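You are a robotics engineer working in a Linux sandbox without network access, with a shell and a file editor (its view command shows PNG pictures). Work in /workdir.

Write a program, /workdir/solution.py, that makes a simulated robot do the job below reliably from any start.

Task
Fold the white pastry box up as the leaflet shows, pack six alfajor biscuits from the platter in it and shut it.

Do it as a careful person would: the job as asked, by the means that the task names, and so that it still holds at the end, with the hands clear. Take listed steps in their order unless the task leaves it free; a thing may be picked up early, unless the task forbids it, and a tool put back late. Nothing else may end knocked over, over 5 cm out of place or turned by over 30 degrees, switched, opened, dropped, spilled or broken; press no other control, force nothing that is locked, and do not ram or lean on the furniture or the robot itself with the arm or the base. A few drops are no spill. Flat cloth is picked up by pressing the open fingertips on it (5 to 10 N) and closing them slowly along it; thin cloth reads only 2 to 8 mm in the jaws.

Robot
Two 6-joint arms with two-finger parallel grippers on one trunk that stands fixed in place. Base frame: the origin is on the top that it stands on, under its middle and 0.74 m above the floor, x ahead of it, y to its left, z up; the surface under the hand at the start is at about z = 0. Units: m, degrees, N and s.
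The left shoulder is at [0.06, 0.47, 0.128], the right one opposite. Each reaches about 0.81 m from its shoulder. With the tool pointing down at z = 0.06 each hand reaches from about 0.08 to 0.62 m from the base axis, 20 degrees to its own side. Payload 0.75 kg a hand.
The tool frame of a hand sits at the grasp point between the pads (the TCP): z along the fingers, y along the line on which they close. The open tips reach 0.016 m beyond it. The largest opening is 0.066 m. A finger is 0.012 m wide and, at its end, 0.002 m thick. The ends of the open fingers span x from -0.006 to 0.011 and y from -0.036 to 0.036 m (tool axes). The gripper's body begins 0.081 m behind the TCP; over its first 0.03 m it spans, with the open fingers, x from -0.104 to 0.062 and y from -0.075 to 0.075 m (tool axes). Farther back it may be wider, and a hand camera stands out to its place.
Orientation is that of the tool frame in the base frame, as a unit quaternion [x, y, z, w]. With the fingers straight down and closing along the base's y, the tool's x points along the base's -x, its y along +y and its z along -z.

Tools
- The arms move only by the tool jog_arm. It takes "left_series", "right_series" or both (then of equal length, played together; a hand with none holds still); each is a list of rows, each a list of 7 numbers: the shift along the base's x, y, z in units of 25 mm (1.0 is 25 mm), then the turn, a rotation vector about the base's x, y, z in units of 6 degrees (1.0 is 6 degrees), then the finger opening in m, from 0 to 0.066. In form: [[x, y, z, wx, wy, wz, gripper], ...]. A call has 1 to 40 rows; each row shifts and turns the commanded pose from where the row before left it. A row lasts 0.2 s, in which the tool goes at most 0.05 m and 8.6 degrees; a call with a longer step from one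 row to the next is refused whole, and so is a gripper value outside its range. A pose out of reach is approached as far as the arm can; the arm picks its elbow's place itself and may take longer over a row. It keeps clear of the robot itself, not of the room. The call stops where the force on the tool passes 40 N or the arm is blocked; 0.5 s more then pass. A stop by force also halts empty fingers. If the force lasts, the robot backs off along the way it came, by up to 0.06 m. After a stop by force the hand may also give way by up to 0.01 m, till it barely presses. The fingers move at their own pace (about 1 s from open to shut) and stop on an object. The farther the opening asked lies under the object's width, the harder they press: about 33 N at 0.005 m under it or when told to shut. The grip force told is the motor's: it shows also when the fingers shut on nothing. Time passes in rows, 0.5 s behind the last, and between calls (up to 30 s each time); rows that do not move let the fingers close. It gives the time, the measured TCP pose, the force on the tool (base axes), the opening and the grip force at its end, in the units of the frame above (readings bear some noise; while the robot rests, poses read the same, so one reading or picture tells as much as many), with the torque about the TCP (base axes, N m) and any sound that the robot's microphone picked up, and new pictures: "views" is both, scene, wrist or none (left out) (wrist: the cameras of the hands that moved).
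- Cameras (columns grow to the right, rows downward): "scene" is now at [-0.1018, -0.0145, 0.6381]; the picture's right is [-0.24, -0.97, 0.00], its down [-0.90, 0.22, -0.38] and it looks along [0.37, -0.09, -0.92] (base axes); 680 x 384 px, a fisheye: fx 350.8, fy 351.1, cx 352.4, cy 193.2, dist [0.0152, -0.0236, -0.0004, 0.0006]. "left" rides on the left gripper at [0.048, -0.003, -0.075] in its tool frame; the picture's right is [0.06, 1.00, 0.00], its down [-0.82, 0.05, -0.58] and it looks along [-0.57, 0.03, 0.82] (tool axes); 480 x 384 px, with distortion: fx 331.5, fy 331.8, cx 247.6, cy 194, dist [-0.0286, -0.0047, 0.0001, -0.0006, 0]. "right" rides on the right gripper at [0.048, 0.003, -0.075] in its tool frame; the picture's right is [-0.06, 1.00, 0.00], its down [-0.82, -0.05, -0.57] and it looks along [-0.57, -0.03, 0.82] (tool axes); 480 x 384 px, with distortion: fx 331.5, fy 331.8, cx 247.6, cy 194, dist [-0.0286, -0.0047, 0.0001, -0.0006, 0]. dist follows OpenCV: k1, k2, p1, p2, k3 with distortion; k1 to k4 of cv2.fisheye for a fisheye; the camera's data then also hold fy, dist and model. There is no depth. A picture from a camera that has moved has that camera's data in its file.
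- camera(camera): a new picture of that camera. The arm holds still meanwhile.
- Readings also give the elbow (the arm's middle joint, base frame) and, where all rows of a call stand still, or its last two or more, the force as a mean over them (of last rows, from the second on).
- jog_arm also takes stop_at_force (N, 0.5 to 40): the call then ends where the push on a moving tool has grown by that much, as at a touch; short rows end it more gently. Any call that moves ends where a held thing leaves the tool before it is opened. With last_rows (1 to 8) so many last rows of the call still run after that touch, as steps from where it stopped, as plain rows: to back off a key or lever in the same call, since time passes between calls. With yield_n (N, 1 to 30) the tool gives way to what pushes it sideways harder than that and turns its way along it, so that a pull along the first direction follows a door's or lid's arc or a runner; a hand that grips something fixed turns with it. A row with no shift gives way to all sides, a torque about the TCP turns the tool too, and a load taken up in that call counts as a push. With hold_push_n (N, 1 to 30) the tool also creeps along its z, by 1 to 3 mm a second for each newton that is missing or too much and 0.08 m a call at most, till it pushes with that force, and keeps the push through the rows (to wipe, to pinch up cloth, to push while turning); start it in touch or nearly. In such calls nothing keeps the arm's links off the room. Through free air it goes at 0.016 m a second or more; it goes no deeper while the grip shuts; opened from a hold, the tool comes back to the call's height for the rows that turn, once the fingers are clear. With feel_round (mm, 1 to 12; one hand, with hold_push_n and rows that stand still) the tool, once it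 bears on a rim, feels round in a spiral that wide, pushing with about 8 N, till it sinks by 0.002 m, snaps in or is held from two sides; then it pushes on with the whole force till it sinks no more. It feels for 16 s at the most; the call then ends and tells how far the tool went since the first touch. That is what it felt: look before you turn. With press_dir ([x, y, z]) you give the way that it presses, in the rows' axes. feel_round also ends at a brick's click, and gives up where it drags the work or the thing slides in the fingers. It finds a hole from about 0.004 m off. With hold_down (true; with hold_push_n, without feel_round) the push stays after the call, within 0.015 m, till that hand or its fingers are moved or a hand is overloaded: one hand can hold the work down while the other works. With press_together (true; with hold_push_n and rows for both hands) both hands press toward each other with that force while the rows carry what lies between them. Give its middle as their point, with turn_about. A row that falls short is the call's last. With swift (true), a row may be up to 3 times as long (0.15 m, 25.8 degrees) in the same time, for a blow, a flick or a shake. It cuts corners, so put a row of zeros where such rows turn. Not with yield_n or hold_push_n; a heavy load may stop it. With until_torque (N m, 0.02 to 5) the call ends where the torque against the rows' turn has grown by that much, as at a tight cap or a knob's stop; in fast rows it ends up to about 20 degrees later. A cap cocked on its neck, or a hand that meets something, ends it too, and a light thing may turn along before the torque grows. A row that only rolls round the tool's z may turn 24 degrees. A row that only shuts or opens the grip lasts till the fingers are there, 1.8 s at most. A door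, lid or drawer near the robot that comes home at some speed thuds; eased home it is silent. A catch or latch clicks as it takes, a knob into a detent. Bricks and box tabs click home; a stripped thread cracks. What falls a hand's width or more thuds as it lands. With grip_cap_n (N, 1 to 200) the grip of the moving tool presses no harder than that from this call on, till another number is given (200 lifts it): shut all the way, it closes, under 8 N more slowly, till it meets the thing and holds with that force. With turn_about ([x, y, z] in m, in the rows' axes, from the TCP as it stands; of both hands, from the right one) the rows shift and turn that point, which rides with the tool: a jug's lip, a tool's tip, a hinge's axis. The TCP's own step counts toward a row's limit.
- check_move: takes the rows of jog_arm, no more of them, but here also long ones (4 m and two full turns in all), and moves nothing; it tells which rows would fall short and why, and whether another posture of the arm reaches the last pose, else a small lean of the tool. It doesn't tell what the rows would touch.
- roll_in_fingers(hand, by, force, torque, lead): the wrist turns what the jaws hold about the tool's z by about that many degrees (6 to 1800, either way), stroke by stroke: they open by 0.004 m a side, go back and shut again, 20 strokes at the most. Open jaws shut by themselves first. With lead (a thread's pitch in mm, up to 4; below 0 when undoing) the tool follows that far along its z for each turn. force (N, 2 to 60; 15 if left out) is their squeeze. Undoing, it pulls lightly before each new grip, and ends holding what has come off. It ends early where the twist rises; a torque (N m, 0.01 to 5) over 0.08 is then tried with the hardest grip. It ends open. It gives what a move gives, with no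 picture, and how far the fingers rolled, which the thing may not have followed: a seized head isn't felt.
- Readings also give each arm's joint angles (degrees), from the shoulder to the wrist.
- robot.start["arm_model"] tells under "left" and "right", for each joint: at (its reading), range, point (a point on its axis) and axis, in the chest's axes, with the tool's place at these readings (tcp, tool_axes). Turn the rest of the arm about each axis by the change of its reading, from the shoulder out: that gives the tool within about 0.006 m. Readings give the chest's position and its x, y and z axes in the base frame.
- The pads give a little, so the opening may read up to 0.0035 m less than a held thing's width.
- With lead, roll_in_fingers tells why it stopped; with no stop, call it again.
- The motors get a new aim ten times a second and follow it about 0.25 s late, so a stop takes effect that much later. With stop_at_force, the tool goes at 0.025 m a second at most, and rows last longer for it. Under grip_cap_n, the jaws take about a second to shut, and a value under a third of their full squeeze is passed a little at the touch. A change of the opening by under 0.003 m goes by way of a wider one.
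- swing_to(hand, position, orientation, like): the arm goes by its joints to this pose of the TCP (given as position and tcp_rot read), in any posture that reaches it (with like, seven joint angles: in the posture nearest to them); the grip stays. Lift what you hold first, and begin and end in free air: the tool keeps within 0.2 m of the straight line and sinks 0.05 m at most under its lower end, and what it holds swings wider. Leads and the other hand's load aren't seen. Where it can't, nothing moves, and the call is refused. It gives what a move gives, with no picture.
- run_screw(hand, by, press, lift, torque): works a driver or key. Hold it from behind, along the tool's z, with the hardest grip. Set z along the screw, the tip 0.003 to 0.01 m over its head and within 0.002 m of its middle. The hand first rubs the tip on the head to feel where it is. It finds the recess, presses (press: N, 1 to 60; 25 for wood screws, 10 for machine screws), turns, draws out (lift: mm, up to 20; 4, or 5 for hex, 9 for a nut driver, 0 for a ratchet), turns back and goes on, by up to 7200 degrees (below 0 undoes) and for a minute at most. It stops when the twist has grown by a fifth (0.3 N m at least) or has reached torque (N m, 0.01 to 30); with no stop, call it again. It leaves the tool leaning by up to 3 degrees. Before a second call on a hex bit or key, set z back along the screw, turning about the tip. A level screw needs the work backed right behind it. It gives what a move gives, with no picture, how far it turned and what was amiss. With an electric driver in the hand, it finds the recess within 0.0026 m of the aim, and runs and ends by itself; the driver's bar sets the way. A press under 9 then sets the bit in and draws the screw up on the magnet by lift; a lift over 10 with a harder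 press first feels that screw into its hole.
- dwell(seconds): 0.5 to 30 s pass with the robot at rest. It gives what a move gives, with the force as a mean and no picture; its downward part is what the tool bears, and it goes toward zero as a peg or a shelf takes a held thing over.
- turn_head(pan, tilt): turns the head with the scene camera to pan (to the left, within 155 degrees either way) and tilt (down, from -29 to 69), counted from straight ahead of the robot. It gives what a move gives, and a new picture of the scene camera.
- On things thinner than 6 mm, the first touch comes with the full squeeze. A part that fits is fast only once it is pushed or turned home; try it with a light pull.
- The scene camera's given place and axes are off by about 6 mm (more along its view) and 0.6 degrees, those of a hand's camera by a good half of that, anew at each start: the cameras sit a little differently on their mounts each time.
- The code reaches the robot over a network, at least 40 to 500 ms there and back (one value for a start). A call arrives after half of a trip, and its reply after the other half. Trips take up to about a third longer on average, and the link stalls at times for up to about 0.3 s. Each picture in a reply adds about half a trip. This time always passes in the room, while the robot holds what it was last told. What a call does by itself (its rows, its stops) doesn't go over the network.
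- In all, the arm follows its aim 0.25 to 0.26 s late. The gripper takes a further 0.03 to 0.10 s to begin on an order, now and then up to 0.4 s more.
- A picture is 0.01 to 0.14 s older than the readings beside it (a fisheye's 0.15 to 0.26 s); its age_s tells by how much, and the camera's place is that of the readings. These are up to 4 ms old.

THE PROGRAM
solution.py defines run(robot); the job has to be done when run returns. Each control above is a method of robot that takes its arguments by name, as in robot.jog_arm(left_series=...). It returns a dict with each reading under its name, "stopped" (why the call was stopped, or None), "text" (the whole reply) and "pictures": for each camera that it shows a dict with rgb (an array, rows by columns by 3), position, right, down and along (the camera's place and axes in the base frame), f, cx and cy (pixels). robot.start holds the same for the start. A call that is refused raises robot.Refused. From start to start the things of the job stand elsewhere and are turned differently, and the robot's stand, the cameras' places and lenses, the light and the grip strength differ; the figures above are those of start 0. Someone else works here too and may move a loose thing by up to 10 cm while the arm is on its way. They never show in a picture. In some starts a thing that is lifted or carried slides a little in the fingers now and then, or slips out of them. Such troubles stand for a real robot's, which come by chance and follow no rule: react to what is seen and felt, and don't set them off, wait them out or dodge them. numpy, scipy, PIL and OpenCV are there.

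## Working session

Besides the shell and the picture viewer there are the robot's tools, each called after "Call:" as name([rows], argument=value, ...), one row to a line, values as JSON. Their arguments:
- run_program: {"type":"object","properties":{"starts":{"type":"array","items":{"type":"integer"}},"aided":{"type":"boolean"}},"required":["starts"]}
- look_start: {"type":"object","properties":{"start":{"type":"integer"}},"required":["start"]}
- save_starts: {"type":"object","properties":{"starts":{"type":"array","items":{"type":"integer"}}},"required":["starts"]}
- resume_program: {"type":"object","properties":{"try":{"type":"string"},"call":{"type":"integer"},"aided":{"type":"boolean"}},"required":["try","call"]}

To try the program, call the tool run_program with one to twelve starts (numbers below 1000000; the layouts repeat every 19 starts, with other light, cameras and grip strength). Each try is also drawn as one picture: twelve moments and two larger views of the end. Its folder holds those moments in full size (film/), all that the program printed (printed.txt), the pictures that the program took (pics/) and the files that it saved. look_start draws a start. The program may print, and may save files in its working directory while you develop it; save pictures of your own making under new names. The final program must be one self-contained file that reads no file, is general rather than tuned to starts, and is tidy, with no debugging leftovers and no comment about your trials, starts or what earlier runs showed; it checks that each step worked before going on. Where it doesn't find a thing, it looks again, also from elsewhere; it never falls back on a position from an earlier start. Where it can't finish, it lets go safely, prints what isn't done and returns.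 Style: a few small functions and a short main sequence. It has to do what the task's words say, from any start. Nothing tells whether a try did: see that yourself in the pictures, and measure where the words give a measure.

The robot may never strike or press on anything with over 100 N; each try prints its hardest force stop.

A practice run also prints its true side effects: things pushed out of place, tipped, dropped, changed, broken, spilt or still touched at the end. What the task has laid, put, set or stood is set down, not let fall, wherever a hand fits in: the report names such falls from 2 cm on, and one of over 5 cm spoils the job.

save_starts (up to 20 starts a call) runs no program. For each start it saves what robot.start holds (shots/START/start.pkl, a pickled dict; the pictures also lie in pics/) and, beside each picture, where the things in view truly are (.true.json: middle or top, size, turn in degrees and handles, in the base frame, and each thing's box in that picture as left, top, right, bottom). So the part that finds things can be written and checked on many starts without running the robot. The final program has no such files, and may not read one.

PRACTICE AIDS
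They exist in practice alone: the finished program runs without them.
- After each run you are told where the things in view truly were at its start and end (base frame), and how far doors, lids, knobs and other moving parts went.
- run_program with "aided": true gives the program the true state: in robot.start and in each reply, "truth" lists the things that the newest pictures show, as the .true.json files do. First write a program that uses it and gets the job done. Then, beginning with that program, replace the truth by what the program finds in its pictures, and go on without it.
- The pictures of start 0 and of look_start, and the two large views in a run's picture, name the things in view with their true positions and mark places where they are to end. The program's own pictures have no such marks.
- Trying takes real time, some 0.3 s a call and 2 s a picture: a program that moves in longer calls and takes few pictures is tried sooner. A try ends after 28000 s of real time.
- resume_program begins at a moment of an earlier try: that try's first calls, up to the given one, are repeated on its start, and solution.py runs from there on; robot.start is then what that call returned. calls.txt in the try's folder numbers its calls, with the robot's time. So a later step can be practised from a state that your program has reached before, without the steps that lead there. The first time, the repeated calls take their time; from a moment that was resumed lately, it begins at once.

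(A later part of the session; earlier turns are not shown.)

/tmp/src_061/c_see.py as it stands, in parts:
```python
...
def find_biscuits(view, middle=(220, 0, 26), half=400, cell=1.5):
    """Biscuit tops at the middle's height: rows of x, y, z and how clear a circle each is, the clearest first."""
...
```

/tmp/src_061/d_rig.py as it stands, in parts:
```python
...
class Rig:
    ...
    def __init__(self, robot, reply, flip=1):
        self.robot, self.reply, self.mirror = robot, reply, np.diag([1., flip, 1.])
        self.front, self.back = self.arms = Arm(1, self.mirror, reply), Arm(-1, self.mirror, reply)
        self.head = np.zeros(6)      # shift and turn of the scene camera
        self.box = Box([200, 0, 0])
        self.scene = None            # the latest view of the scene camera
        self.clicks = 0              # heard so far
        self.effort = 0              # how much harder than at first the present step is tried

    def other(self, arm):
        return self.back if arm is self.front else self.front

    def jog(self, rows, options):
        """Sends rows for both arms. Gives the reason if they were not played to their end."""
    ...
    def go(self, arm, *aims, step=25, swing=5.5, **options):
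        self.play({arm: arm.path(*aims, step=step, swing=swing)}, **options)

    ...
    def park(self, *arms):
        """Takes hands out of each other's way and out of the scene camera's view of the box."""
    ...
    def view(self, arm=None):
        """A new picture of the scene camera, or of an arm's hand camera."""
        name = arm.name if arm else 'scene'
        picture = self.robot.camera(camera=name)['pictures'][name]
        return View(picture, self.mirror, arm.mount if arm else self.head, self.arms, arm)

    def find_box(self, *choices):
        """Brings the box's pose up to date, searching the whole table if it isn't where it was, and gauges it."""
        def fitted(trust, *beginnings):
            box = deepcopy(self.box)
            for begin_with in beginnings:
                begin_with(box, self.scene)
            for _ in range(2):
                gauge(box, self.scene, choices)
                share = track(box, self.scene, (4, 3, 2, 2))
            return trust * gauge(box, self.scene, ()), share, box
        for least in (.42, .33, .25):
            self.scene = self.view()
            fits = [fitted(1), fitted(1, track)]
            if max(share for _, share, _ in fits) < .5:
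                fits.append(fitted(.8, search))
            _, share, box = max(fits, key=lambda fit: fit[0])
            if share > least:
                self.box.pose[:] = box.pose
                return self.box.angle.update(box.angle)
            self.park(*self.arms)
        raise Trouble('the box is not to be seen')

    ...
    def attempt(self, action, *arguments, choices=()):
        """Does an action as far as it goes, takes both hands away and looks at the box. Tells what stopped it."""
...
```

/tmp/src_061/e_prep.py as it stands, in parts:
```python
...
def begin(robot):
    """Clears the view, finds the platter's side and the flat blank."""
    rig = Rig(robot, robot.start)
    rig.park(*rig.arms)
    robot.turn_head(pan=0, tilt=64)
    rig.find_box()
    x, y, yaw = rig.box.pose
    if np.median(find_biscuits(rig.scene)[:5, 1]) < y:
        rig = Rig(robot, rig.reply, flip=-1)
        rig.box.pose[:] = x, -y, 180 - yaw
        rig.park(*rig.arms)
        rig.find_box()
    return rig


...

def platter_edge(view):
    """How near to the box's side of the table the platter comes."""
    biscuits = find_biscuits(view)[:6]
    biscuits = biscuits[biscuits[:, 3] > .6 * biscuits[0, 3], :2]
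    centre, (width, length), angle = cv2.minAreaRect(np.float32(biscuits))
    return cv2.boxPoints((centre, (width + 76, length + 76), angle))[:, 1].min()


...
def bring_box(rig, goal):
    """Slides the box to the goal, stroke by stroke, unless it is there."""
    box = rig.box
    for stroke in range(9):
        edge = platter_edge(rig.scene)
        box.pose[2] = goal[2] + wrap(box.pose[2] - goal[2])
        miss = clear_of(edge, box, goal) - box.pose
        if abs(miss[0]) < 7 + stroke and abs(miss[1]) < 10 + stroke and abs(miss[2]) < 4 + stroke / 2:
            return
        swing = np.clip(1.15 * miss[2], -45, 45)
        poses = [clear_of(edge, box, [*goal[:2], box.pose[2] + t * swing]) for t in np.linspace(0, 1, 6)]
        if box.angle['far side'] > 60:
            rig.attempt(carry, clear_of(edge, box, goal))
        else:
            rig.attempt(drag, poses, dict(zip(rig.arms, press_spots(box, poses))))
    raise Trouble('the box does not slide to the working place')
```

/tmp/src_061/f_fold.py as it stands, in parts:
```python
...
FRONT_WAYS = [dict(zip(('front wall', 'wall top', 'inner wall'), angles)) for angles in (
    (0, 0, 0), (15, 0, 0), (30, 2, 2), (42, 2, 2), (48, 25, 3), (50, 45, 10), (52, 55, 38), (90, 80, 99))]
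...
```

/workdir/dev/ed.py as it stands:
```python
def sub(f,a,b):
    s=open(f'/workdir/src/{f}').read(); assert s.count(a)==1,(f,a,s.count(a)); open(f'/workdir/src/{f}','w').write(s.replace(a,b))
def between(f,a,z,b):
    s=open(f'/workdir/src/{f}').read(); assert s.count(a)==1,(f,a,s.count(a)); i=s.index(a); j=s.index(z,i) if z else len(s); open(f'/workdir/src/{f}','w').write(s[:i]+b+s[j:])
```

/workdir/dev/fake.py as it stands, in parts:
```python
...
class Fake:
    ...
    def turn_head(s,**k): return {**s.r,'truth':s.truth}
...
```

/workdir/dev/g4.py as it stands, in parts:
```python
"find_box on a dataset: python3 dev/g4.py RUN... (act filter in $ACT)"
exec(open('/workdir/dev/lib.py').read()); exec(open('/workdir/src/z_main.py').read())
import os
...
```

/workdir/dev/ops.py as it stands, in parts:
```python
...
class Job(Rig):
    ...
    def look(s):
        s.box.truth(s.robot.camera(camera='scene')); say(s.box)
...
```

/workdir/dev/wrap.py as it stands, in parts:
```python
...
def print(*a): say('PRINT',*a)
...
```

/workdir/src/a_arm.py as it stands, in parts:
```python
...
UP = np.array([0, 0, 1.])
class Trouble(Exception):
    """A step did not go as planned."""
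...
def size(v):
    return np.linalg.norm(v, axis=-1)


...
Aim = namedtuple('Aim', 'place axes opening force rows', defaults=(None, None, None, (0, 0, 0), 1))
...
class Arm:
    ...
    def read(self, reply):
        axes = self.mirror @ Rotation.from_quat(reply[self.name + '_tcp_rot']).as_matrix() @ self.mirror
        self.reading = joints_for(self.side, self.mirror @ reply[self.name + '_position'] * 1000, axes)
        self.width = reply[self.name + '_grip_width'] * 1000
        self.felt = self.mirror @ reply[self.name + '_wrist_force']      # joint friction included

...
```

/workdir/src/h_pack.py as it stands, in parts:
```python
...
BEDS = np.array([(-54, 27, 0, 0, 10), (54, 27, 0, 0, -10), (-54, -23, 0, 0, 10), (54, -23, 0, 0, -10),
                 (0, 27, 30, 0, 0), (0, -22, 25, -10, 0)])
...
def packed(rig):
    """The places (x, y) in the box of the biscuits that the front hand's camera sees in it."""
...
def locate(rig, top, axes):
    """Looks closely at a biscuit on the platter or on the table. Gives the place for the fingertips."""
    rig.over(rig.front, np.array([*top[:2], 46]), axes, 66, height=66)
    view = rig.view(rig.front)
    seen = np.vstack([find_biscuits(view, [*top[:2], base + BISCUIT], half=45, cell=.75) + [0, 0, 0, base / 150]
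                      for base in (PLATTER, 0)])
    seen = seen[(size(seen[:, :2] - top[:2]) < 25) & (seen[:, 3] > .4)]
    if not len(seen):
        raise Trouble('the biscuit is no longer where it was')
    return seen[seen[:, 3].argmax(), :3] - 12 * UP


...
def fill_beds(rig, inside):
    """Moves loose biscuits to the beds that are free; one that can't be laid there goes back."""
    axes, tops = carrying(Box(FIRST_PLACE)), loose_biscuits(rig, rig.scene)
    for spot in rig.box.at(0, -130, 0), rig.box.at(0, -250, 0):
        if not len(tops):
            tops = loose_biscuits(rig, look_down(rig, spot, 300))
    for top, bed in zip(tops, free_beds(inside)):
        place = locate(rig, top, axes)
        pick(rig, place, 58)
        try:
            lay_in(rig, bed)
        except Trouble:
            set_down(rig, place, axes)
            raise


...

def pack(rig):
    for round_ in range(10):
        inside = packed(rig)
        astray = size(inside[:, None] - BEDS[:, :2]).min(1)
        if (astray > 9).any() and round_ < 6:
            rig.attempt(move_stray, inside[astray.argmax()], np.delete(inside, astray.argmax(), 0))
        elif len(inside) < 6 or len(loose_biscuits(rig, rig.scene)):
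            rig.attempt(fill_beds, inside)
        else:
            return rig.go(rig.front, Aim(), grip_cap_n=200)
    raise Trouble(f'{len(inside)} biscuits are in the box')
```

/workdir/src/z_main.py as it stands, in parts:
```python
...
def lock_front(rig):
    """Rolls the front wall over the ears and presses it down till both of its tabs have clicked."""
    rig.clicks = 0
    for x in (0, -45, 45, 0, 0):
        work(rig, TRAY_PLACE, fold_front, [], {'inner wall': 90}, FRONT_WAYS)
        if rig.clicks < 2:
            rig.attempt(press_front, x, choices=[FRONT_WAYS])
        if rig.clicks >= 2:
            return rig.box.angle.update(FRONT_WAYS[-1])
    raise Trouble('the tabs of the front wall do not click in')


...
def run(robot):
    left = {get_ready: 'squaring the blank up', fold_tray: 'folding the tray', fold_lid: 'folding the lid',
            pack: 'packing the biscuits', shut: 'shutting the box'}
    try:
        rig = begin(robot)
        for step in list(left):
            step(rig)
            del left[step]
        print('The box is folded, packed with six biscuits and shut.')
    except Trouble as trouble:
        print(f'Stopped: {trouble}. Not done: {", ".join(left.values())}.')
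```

Call:
resume_program(try="061_start46", call=372, aided=true)

```text
start 46: the program ran to its end; ended at 1081 s after 92 calls; force stops 0; side effects: none; picture: runs/065_start46/film.png
truly, at the start (base frame, m): white pastry box middle [0.231, -0.151, 0.002], turned -145.0 degrees; alfajor biscuit middle [0.283, 0.246, 0.017], turned 43.0 degrees; white pastry box inside top [0.232, -0.153, 0.003], turned -145.0 degrees; alfajor biscuit middle [0.199, 0.182, 0.017], turned 93.0 degrees; alfajor biscuit middle [0.125, 0.191, 0.017], turned -167.0 degrees; alfajor biscuit middle [0.209, 0.255, 0.017], turned 143.0 degrees; alfajor biscuit middle [0.135, 0.265, 0.017], turned -117.0 degrees; alfajor biscuit middle [0.274, 0.172, 0.017], turned -7.0 degrees; white pastry box left front ear middle [0.271, -0.01, 0.002], turned to -0.0 degrees (shut 90.0, open 0.0); white pastry box left side middle [0.325, -0.085, 0.002], turned to 0.0 degrees (shut 90.0, open 0.0); white pastry box front wall middle [0.178, -0.076, 0.002], turned to -0.0 degrees (shut 90.0, open 0.0); white pastry box wall top middle [0.162, -0.053, 0.002], turned to -0.0 degrees (shut 90.0, open 0.0); white pastry box inner wall middle [0.146, -0.031, 0.002], turned to -0.0 degrees (shut 90.0, open 0.0); white pastry box left back ear middle [0.377, -0.16, 0.002], turned to 0.0 degrees (shut 90.0, open 0.0); white pastry box back wall middle [0.285, -0.226, 0.002], turned to -0.0 degrees (shut 90.0, open 0.0); platter middle [0.204, 0.219, 0.006], turned 83.0 degrees
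truly, at the end (base frame, m): white pastry box middle [0.23, -0.018, 0.002], turned -174.0 degrees; alfajor biscuit middle [0.284, -0.034, 0.012], turned -4.0 degrees; white pastry box inside top [0.23, -0.019, 0.003], turned -174.0 degrees; alfajor biscuit middle [0.237, -0.044, 0.012], turned 143.0 degrees; alfajor biscuit middle [0.234, 0.006, 0.012], turned -139.0 degrees; alfajor biscuit middle [0.18, -0.041, 0.012], turned 39.0 degrees; alfajor biscuit middle [0.281, 0.012, 0.012], turned 152.0 degrees; alfajor biscuit middle [0.175, 0.002, 0.012], turned -111.0 degrees; white pastry box wall top middle [0.223, 0.046, 0.052], turned to 81.3 degrees (shut 90.0, open 0.0); white pastry box inner wall middle [0.224, 0.042, 0.028], turned to 97.8 degrees (shut 90.0, open 0.0); white pastry box front wall middle [0.223, 0.049, 0.027], turned to 89.5 degrees (shut 90.0, open 0.0); white pastry box right front ear middle [0.163, 0.04, 0.027], turned to 89.8 degrees (shut 90.0, open 0.0); white pastry box right side middle [0.141, -0.026, 0.027], turned to 88.6 degrees (shut 90.0, open 0.0); white pastry box left front ear middle [0.283, 0.051, 0.027], turned to 89.7 degrees (shut 90.0, open 0.0); white pastry box lid flap middle [0.25, -0.227, 0.122], turned to 47.5 degrees (shut 90.0, open 0.0); white pastry box right back ear middle [0.175, -0.087, 0.027], turned to 88.5 degrees (shut 90.0, open 0.0)
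truly, parts that move: white pastry box left front ear turns from 90 (shut) to 0 (open) degrees: -0 at the start, -0 to 89.8 on the way, 89.7 at the end; white pastry box left side turns from 90 (shut) to 0 (open) degrees: 0 at the start, 0 to 88.7 on the way, 88.7 at the end; white pastry box front wall turns from 90 (shut) to 0 (open) degrees: -0 at the start, -0 to 89.5 on the way, 89.5 at the end; white pastry box wall top turns from 90 (shut) to 0 (open) degrees: -0 at the start, -0 to 81.3 on the way, 81.3 at the end; white pastry box inner wall turns from 90 (shut) to 0 (open) degrees: -0 at the start, -0 to 97.8 on the way, 97.8 at the end; white pastry box left back ear turns from 90 (shut) to 0 (open) degrees: 0 at the start, 0 to 87.5 on the way, 87.4 at the end; white pastry box back wall turns from 90 (shut) to 0 (open) degrees: -0 at the start, -0 to 35.9 on the way, 34.6 at the end; white pastry box right side turns from 90 (shut) to 0 (open) degrees: 89.2 at the start, 88.6 to 89.2 on the way, 88.6 at the end
```

```bash
cd /workdir; d=$(ls -d runs/* | tail -1); grep -v "park\|lift \| box (" $d/log.txt | sed -E 's/ t[0-9]+ / /; s/ e\([^)]*\)//g' | awk '/==== test/{p=1} p||/PRINT|packed|Error/' | cut -c1-130 | head -50
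```

```text
   packed (54 23) (-50 22) (55 -25) (-51 -24) (2 -21) (2 25)
==== test
42 d>look_down>look_at>over F(194 3 134) f(-6 11 -3) g66   | 
   packed (-51 22) (-23 -32) (21 8)
## move_stray 0
44 pack>move_stray>over F(215 -27 69) f(2 -5 4) g52   | 
45 pack>move_stray>pick F(211 -27 9) f(1 -4 5) g52   | 
46 pack>move_stray>pick F(211 -27 9) f(-1 6 3) g41   | 
47 ray>lay_in>set_down>over F(234 -44 32) f(1 -3 4) g41   |  b(234 -44 37)
48 ve_stray>lay_in>set_down F(234 -44 10) f(1 -3 4) g41   |  b(234 -45 16)
49 ve_stray>lay_in>set_down F(227 -34 64) f(-1 2 -7) g46   | 
53 d>look_down>look_at>over F(194 3 134) f(-6 13 -2) g66   | 
   packed (-51 22) (-23 -32) (-1 27)
## move_stray 0
55 pack>move_stray>over F(251 17 69) f(0 0 4) g53   | 
56 pack>move_stray>pick F(251 17 9) f(0 -1 4) g53   | 
57 pack>move_stray>pick F(251 17 9) f(-1 6 2) g40   | 
58 ray>lay_in>set_down>over F(229 5 35) f(0 -2 3) g40   |  b(229 4 41)
59 ve_stray>lay_in>set_down F(229 5 13) f(0 -3 4) g40   |  b(228 4 18)
60 ve_stray>lay_in>set_down F(224 5 68) f(1 0 -6) g46   |  b(228 4 12)
64 d>look_down>look_at>over F(194 2 134) f(-6 11 -1) g66   | 
   packed (-51 22) (0 -22) (-1 27)
## fill_beds 0
66 ck>fill_beds>locate>over F(190 121 46) f(1 -2 5) g66   | 
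68 pack>fill_beds>pick F(191 120 6) f(1 -3 3) g57   | 
69 pack>fill_beds>pick F(191 120 6) f(0 0 5) g40   | 
70 eds>lay_in>set_down>over F(180 -49 35) f(0 -3 3) g40   |  b(180 -46 42)
71 ill_beds>lay_in>set_down F(180 -49 13) f(1 -2 4) g40   |  b(180 -46 21)
72 ill_beds>lay_in>set_down F(188 -36 66) f(-1 2 -6) g46   |  B(228 -19 186) b(282 -35 12) b(236 -45 12) b(179 -43 12)
73 ck>fill_beds>locate>over F(232 197 46) f(1 -1 5) g66   | 
75 pack>fill_beds>pick F(231 196 14) f(2 -1 5) g58   | 
76 pack>fill_beds>pick F(231 196 14) f(0 0 5) g40   | 
77 eds>lay_in>set_down>over F(283 11 34) f(1 -3 4) g40   |  b(281 12 39)
78 ill_beds>lay_in>set_down F(283 11 13) f(1 -2 4) g40   |  b(281 11 17)
79 ill_beds>lay_in>set_down F(272 22 66) f(-1 1 -7) g46   |  B(231 -18 185) b(282 12 12)
80 ck>fill_beds>locate>over F(151 199 46) f(0 -2 6) g66   | 
82 pack>fill_beds>pick F(151 199 14) f(0 -3 6) g57   | 
83 pack>fill_beds>pick F(151 199 14) f(0 1 5) g40   | 
84 eds>lay_in>set_down>over F(175 1 34) f(1 -3 4) g41   | NBE=88 b(176 2 37)
85 ill_beds>lay_in>set_down F(175 1 12) f(0 -3 5) g41   |  b(176 2 16)
86 ill_beds>lay_in>set_down F(184 13 66) f(0 1 -6) g46   |  B(230 -18 186) b(234 6 12) b(175 2 12)
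90 d>look_down>look_at>over F(193 5 134) f(-2 4 0) g66   | 
   packed (-51 22) (-6 -21) (-53 -23) (51 20) (52 -22) (-5 28)
92 pack F(193 5 134) f(-1 1 1) g66   | 
PRINT done
```

```bash
cd /workdir; python3 - <<'EOF'
exec(open('dev/ed.py').read())
sub('d_rig.py','''        self.scene = None            # the latest view of the scene camera
''','''        self.scene = None            # the latest view of the scene camera
        self.pan = None              # of the head
''')
sub('d_rig.py','''    def other(self, arm):
        return self.back if arm is self.front else self.front

''','')
sub('d_rig.py','''    def find_box(self, *choices):''','''    def look(self, again=0):
        """A new view of the table. To look again, the hands are parked anew, and at last the head is turned."""
        pan = (0, 0, 0, 25, -25)[again]
        if again:
            self.park(*self.arms)
        if pan != self.pan:
            self.robot.turn_head(pan=pan, tilt=64)
        self.pan, self.scene = pan, self.view()

    def find_platter(self):
        """The places (x, y) of the biscuits on the platter."""
        for again in range(5):
            if again:
                self.look(again)
            seen = find_biscuits(self.scene)[:6]
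            if (seen[:, 3] > .4).any():
                return seen[seen[:, 3] > .6 * seen[0, 3], :2]
        raise Trouble('the biscuits are not to be seen')

    def find_box(self, *choices):''')
sub('d_rig.py','''        for least in (.42, .33, .25):
            self.scene = self.view()
''','''        for again, least in enumerate((.42, .33, .25, .3, .3)):
            self.look(again)
''')
sub('d_rig.py','''                return self.box.angle.update(box.angle)
            self.park(*self.arms)
''','''                self.box.angle.update(box.angle)
                return
''')
sub('e_prep.py','''    robot.turn_head(pan=0, tilt=64)
''','')
sub('e_prep.py',"np.median(find_biscuits(rig.scene)[:5, 1])","np.median(rig.find_platter()[:, 1])")
between('e_prep.py','def platter_edge(','    return cv2.boxPoints','''def platter_edge(rig):
    """How near to the box's side of the table the platter comes."""
    centre, (width, length), angle = cv2.minAreaRect(np.float32(rig.find_platter()))
''')
sub('e_prep.py',"platter_edge(rig.scene)","platter_edge(rig)")
sub('h_pack.py','''Gives the place for the fingertips."""''','''Gives the place for the fingertips, if any."""''')
sub('h_pack.py','''    if not len(seen):
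        raise Trouble('the biscuit is no longer where it was')
    return seen[seen[:, 3].argmax(), :3] - 12 * UP
''','''    return seen[seen[:, 3].argmax(), :3] - 12 * UP if len(seen) else None
''')
sub('h_pack.py','''    for top, bed in zip(tops, free_beds(inside)):
        place = locate(rig, top, axes)
''','''    sightings = (locate(rig, top, axes) for top in tops)
    for bed, place in zip(free_beds(inside), (place for place in sightings if place is not None)):
''')
between('h_pack.py','def pack(rig):',None,'''def pack(rig):
    """Packs biscuits, with a gentle grip, till the hand's camera shows six of them in their beds."""
    for round_ in range(10):
        inside = packed(rig)
        astray = size(inside[:, None] - BEDS[:, :2]).min(1)
        if (astray > 9).any() and round_ < 6:
            rig.attempt(move_stray, inside[astray.argmax()], np.delete(inside, astray.argmax(), 0))
        elif len(inside) < len(BEDS):
            rig.attempt(fill_beds, inside)
        else:
            rig.go(rig.front, Aim(), grip_cap_n=200)
            return
    raise Trouble(f'only {len(inside)} biscuits are in the box')


''')
sub('z_main.py',"except Trouble as trouble:","except (Trouble, robot.Refused) as trouble:")
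sub('z_main.py','''            return rig.box.angle.update(FRONT_WAYS[-1])
''','''            rig.box.angle.update(FRONT_WAYS[-1])
            return
''')
EOF
cat src/*.py > /tmp/all.py; awk 'length>120{print FILENAME": "FNR": "length}' src/*.py; python3 -m pyflakes /tmp/all.py 2>&1 | head; python3 - <<'EOF'
import re,ast
s=open('/tmp/all.py').read(); t=ast.parse(s)
names=[n.name for n in ast.walk(t) if isinstance(n,(ast.FunctionDef,ast.ClassDef))]+[x.id for n in t.body if isinstance(n,ast.Assign) for x in ast.walk(n.targets[0]) if isinstance(x,ast.Name)]
print('unused',[n for n in names if len(re.findall(r'\b'+n+r'\b',s))<2])
print('nodoc',[n.name for n in ast.walk(t) if isinstance(n,ast.FunctionDef) and not ast.get_docstring(n) and n.end_lineno-n.lineno>4])
EOF
```

```text
src/b_box.py: 21: 127
src/b_box.py: 23: 125
src/c_see.py: 234: 125
src/e_prep.py: 124: 122
src/e_prep.py: 142: 122
src/f_fold.py: 61: 125
src/f_fold.py: 105: 125
src/f_fold.py: 135: 125
src/h_pack.py: 9: 125
python3.13: No module named pyflakes
unused ['run']
nodoc ['fold_side', 'fold_front', 'fold_wing', 'fold_flap', 'fold_tray', 'shut', 'run', '__init__', '__init__', 'pixels', '__init__', 'fitted']
```

```bash
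cd /workdir; wc -l src/*.py; cat dev/mk2.sh; cat src/a_arm.py src/b_box.py
```

```text
  205 src/a_arm.py
  140 src/b_box.py
  261 src/c_see.py
  168 src/d_rig.py
  165 src/e_prep.py
  168 src/f_fold.py
  150 src/g_lid.py
  121 src/h_pack.py
   97 src/z_main.py
 1475 total
cd /workdir; cat src/*.py "$@" dev/wrap.py > solution.py; python3 -m py_compile solution.py
"""Fold the pastry box, pack six alfajores in it and shut it.

Lengths are in mm and card angles in degrees. The work is planned in a frame with the platter on the
robot's left; with the platter on the right, all readings and commands are mirrored.
"""
from collections import namedtuple
from copy import copy, deepcopy
from itertools import permutations

import cv2
import numpy as np
from scipy.ndimage import map_coordinates
from scipy.spatial.transform import Rotation

UP = np.array([0, 0, 1.])


class Trouble(Exception):
    """A step did not go as planned."""


# ---------------------------------------------------------------- geometry

def sin(degrees):
    return np.sin(np.radians(degrees))


def cos(degrees):
    return np.cos(np.radians(degrees))


def heading(degrees):
    return np.array([cos(degrees), sin(degrees)])


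def wrap(degrees):
    return (degrees + 180) % 360 - 180


def size(v):
    return np.linalg.norm(v, axis=-1)


def unit(v):
    return np.asarray(v) / size(v)[..., None]


def turn(vector):
    return cv2.Rodrigues(np.array(vector, float))[0]


def rotvec(matrix):
    return Rotation.from_matrix(matrix).as_rotvec()


def yawed(degrees):
    return turn(np.radians(degrees) * UP)


# ---------------------------------------------------------------- arms

JOINT_AXES = np.eye(3)[[2, 1, 1, 0, 1, 0]]
LINKS = np.array([[0, 0, 0], [59.55, 0, 300], [300, 0, 0], [0, 0, 0], [0, 0, 0], [200, 0, 0]])
TOOL_AXES = np.array([[0, 0, 1.], [0, 1, 0], [-1, 0, 0]])
FINGERTIP = np.array([4, 0, 16.])                    # between the ends of the fingers, in the tool frame
GIVE = np.radians([.32, .21, .15, .42, .45, .8])     # of each joint under 1 N m

# Fingertip place, tool axes, opening, force to exert, and the least number of rows to get there.
Aim = namedtuple('Aim', 'place axes opening force rows', defaults=(None, None, None, (0, 0, 0), 1))


def chain(side, joints):
    """The TCP, the tool axes, and a point on and the direction of each joint axis."""
    place, axes, points, directions = np.array([60, 470. * side, 128]), np.eye(3), [], []
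    for angle, axis, link in zip(joints, JOINT_AXES, LINKS):
        points.append(place)
        directions.append(axes @ axis)
        axes = axes @ turn(angle * axis)
        place = place + axes @ link
    return place, axes @ TOOL_AXES, np.array(points), np.array(directions)


def joints_for(side, tcp, axes):
    """The joint angles, elbow up, for a pose of the TCP."""
    x, y, z = tcp - 200 * axes[:, 2] - [60, 470 * side, 128]
    upper, bend, span = size(LINKS[1]), np.arctan2(59.55, 300), size([x, y, z])
    if span > upper + 304:
        raise Trouble('the place is out of reach')
    span = min(span, upper + 299.9)
    waist = np.arctan2(y, x)
    shoulder = np.arctan2(np.hypot(x, y), z) - np.arccos((upper**2 + span**2 - 300**2) / (2 * upper * span)) - bend
    elbow = np.pi / 2 - np.arccos((upper**2 + 300**2 - span**2) / (600 * upper)) + bend
    w = turn([0, -shoulder - elbow, 0]) @ turn(-waist * UP) @ axes @ TOOL_AXES.T
    return np.array([waist, shoulder, elbow, np.arctan2(w[1, 0], -w[2, 0]),
                     np.arccos(np.clip(w[0, 0], -1, 1)), np.arctan2(w[0, 1], w[0, 2])])


def sag_and_friction(tcp, axes, points, directions):
    """How far each joint sags under the arm's weight, and how far it trails by friction."""
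    torque = np.zeros(6)
    for centre, mass, joints in ((.35 * points[1] + .65 * points[2], .8, 2),
                                 (.47 * points[2] + .53 * points[3], .65, 3),
                                 (tcp + axes @ [-12, 0, -125], .9, 6)):
        torque[:joints] += (directions * np.cross(centre - points, -9.81e-3 * mass * UP)).sum(1)[:joints]
    return (np.radians(torque * [0, .148, .1, 0, 0, 0]),
            np.radians([.15, .544, .327, .124, .207, .11] + abs(torque) * [0, .076, .022, 0, 0, 0]))


class Arm:
    """Turns aims for the fingertips into rows that allow for sag, friction and the joints' zero errors."""

    def __init__(self, side, mirror, reply):
        self.side, self.mirror = side, mirror
        self.name = 'left' if side * mirror[1, 1] > 0 else 'right'
        self.zero = np.zeros(6)      # error of each joint reading
        self.mount = np.zeros(6)     # shift and turn of the hand camera
        self.table = 1.5             # height at which the fingertips last met the table
        self.read(reply)
        self.opening = min(66., max(0., self.width))
        self.anchor()

    def read(self, reply):
        axes = self.mirror @ Rotation.from_quat(reply[self.name + '_tcp_rot']).as_matrix() @ self.mirror
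        self.reading = joints_for(self.side, self.mirror @ reply[self.name + '_position'] * 1000, axes)
        self.width = reply[self.name + '_grip_width'] * 1000
        self.felt = self.mirror @ reply[self.name + '_wrist_force']      # joint friction included

    def anchor(self):
        """Plan on from where the arm is, as the robot does after a stop."""
        self.joints, self.sent = self.reading + self.zero, chain(self.side, self.reading)[:2]
        self.trail, self.load, self.bias = np.zeros((3, 6))
        self.force, self.brace = np.zeros((2, 3))      # the brace adds to a force without overcoming friction

    def rezero(self):
        """Plan on from where the arm is, after its zero errors have been estimated anew."""
        self.joints = self.reading + self.zero

    def planned(self):
        tcp, axes = chain(self.side, self.joints)[:2]
        return tcp + axes @ FINGERTIP, axes

    def measured(self):
        tcp, axes = chain(self.side, self.reading + self.zero)[:2]
        return tcp + axes @ FINGERTIP, axes

    def miss(self):
        """From where the fingertips should be to where they are."""
        return self.measured()[0] - self.planned()[0]

    def learn(self):
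        """After a move through free air, take what it missed by into account for the next ones."""
        (aim, aim_axes), (place, axes) = self.planned(), self.measured()
        if size(place - aim) < 9:
            tcp, _, points, directions = chain(self.side, self.joints)
            miss = self.reading + self.zero - self.joints
            self.bias += .7 * miss @ np.hstack([np.cross(directions, tcp - points), directions])
        else:
            self.sent = (self.sent[0] + place - aim - (axes - aim_axes) @ FINGERTIP, axes @ aim_axes.T @ self.sent[1])

    def level(self):
        """The same after a light touch, for the height alone."""
        self.bias[2] += np.clip(.7 * self.miss()[2], -3, 3)

    def path(self, *aims, step=25, swing=5.5):
        """Straight lines through the aims, in steps of at most so many mm and degrees."""
        last, path = Aim(*self.planned(), self.opening, self.force), []
        for aim in aims:
            aim = Aim(*[np.asarray(old if new is None else new, float) for old, new in zip(last, aim)])
            rotation = rotvec(aim.axes @ last.axes.T)
            rows = np.ceil(max(aim.rows, size(aim.place - last.place) / step, np.degrees(size(rotation)) / swing,
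                               size(aim.force - last.force) / 8))
            for t in np.arange(1, rows + 1) / rows:
                path.append(Aim(last.place + t * (aim.place - last.place), turn(t * rotation) @ last.axes,
                                last.opening + t * (aim.opening - last.opening),
                                last.force + t * (aim.force - last.force)))
            last = aim
        return path

    def row(self, aim):
        """The row of jog_arm that leads to the next point of a path."""
        joints = joints_for(self.side, aim.place - aim.axes @ FINGERTIP, aim.axes)
        links = chain(self.side, joints)
        sag, friction = sag_and_friction(*links)
        self.brace *= aim.force.any()
        load, brace = GIVE * ([aim.force, self.brace] @ np.cross(links[3], aim.place - links[2]).T) / 1000
        self.trail = np.clip(self.trail - 8 * (joints + load - self.joints - self.load), -friction, friction)
        self.joints, self.load, self.opening, self.force = joints, load, aim.opening, aim.force
        tcp, axes = chain(self.side, joints - self.zero - self.trail - sag + load + brace)[:2]
        tcp, axes = tcp - self.bias[:3], turn(-self.bias[3:]) @ axes
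        shift, rotation = tcp - self.sent[0], np.degrees(rotvec(axes @ self.sent[1].T))
        self.sent = tcp, axes
        return np.r_[self.mirror @ shift / 25, self.mirror[1, 1] * self.mirror @ rotation / 6,
                     np.clip(aim.opening / 1000, 0, .066)]

    def bulk(self):
        """Spheres (x, y, z, radius) that cover the arm, for telling what it hides."""
        tcp, axes, points, _ = chain(self.side, self.reading + self.zero)
        links = [[*a + t * (b - a), 50] for a, b in zip(points[1:3], points[2:4]) for t in np.linspace(0, 1, 7)]
        gap = self.width / 2
        hand = [(0, 0, -200, 50), (0, 0, -150, 50), (-70, 0, -108, 48), (35, 0, -90, 38), (0, 55, -96, 42),
                (0, -55, -96, 42)] + [(5, s * (gap + r / 2), z, r) for s in (-1, 1)
                                      for z, r in ((10, 12), (-8, 16), (-30, 22), (-60, 30))]
        return links + [[*tcp + axes @ ball[:3], ball[3]] for ball in hand] + [[*points[0, :2], 10, 105]]


# ---------------------------------------------------------------- the box

def both_halves(*points):
    return [(-points[0][0], points[0][1]), *points, *[(-x, y) for x, y in points[:0:-1]]]


def cut_blank():
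    """Parent and outline of each panel of the flat blank (x to its right, y toward the lid), hinge first."""
    panels = {
        'floor': (None, both_halves((89, -66.5), (89, 66.8))),
        'front wall': ('floor', both_halves((90.5, -66.5), (90.5, -116.5))),
        'wall top': ('front wall', both_halves((86.4, -116.5), (86.4, -123.4))),
        'inner wall': ('wall top', both_halves((86.4, -123.4), (83.5, -169.5), (67.5, -169.5), (65.5, -172.4),
                                               (32.5, -172.4), (30.5, -169.5))),
        'back wall': ('floor', both_halves((89.3, 66.8), (89.3, 116.8))),
        'lid': ('back wall', both_halves((85.2, 116.8), (85.2, 239.3))),
        'flap': ('lid', both_halves((80.6, 239.3), (68.5, 281.3)))}
    for name, sign in (('far', -1), ('near', 1)):
        for part, parent, outline in (
                ('side', 'floor', [(89, -63.2), (89, 63.2), (139.4, 63.2), (139.4, -63.2)]),
                ('front ear', name + ' side', [(92.4, -63.2), (137.4, -63.2), (137.4, -102), (127.3, -121.3), (92.4, -121.3)]),
                ('back ear', name + ' side', [(92.4, 63.2), (137.4, 63.2), (137.4, 102), (127.3, 122), (92.4, 122)]),
                ('wing', 'lid', [(85, 235.1), (85, 123.8), (100.9, 131.5), (114.9, 148.6), (126.7, 171.2), (126.7, 218.6)])):
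            panels[f'{name} {part}'] = parent, [(sign * x, y) for x, y in outline]
    return {name: (parent, np.array(outline, float)) for name, (parent, outline) in panels.items()}


PANELS = cut_blank()
CARD = 3             # thickness
SLOT = (32, -57.3), (66, -57.3), (66, -61.7), (32, -61.7)
MAP_SCALE, MAP_MIDDLE = 2, 600


def draw_blank():
    image = np.full((2 * MAP_MIDDLE, 2 * MAP_MIDDLE), 255, np.uint8)
    for index, (_, outline) in enumerate(PANELS.values()):
        cv2.fillPoly(image, [np.round(outline * MAP_SCALE + MAP_MIDDLE).astype(np.int32)], index)
    return image


BLANK_MAP = draw_blank()


def panel_at(points):
    """Index of the panel at each point of the flat blank, 255 off the blank."""
    cells = np.clip(np.round(points[..., :2] * MAP_SCALE + MAP_MIDDLE), 0, 2 * MAP_MIDDLE - 1).astype(int)
    return BLANK_MAP[cells[..., 1], cells[..., 0]]


def outward(outline):
    """The outward direction of each stretch of an outline."""
    dx, dy = (np.roll(outline, -1, 0) - outline).T
    return unit(np.column_stack([dy, -dx, 0 * dx])) * np.sign(outline[:, 0] @ dy - outline[:, 1] @ dx)


def rim_points():
    """Panel index, place and outward direction of points spread along the rims of all panels."""
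    rows = []
    for index, (_, outline) in enumerate(PANELS.values()):
        for a, b, out in zip(outline, np.roll(outline, -1, 0), outward(outline)):
            count = int(size(b - a) / 4.5)
            rows += [[index, *a + (b - a) * (i + .5) / count, 0, *out] for i in range(count)]
    rows = np.array(rows)
    return rows[:, 0].astype(int), rows[:, 1:4], rows[:, 4:]


OUTWARD = {name: outward(outline) for name, (_, outline) in PANELS.items()}
RIM_PANEL, RIM_PLACE, RIM_OUT = rim_points()
RIM_IS_CUT = panel_at(RIM_PLACE + RIM_OUT) == 255


# The middle of each panel's hinge and the way from there into the panel, on the flat blank.
HINGES = {name: (np.array([*outline[:2].mean(0), CARD / 2]), -OUTWARD[name][0])
          for name, (_, outline) in PANELS.items()}


class Box:
    """Where the box lies and how far each of its creases is folded."""

    def __init__(self, pose):
        self.pose = np.array(pose, float)      # x, y, yaw
        self.angle = dict.fromkeys(PANELS, 0.)

    @property
    def axes(self):
        return yawed(self.pose[2])

    def at(self, *point):
        return np.array([*self.pose[:2], 0]) + self.axes @ np.hstack(point)

    def tool(self, toward, lean, closing, camera):
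        """Tool axes: leaning so as to point toward a direction of the box, closing along another,
        with the hand camera looking toward a third."""
        z = unit([*toward, 0]) * sin(lean) - UP * cos(lean)
        y = unit([*closing, 0] - z * (z[:2] @ closing))
        y *= -np.sign(np.cross(y, z)[:2] @ camera)
        return self.axes @ np.column_stack([np.cross(y, z), y, z])

    def frames(self):
        """For each panel, the turn and shift that take points of the flat blank to their present place."""
        frames = {'floor': (self.axes, self.at(0, 0, 0))}
        for name, (parent, _) in list(PANELS.items())[1:]:
            (axes, shift), (middle, out) = frames[parent], HINGES[name]
            fold = turn(np.radians(self.angle[name]) * np.array([out[1], -out[0], 0]))
            frames[name] = axes @ fold, shift + axes @ (middle - fold @ middle)
        return frames

    def hinge(self, name, along=0):
        """A point on a panel's hinge, and the outward and upward directions of the unfolded panel."""
        (axes, shift), (middle, out) = self.frames()[PANELS[name][0]], HINGES[name]
        return shift + axes @ (middle + along * abs(np.cross(out, UP))), axes @ out, axes[:, 2]

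    def rims(self):
        """The rim points in the base frame, midway through the card, and each one's panel axes."""
        axes, shifts = (np.array(part)[RIM_PANEL] for part in zip(*self.frames().values()))
        return shifts + np.einsum('nij,nj->ni', axes, RIM_PLACE + CARD / 2 * UP), axes

    def first_hit(self, eye, points, skip=None):
        """How far along the line from the eye (0) to each point (1) it first meets card."""
        nearest = np.full(len(points), np.inf)
        for index, (axes, shift) in enumerate(self.frames().values()):
            start, rays = (eye - shift) @ axes, (points - eye) @ axes
            t = (CARD / 2 - start[2]) / (rays[:, 2] + 1e-9)
            hit = (t > 0) & (panel_at(start + t[:, None] * rays) == index) & (skip != index)
            nearest[hit] = np.minimum(nearest, t)[hit]
        return nearest

    def edges(self, eye):
        """The rim points that show as an edge from the eye, a step outward from each, and their panels."""
        points, axes = self.rims()
        rays, out, face = unit(points - eye), np.einsum('nij,nj->ni', axes, RIM_OUT), axes[:, :, 2]
        points = points - CARD / 2 * face * np.sign((face * rays).sum(1))[:, None]
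        across = unit(np.cross(np.cross(face, out), rays))
        across *= np.sign((across * out).sum(1))[:, None]
        against_table = np.isinf(self.first_hit(eye, points + 4 * across))
        shows_cut = RIM_IS_CUT & ((out * rays).sum(1) < -.45)
        shown = (against_table | shows_cut) & (self.first_hit(eye, points, RIM_PANEL) > .992)
        return points[shown], across[shown], RIM_PANEL[shown]
```

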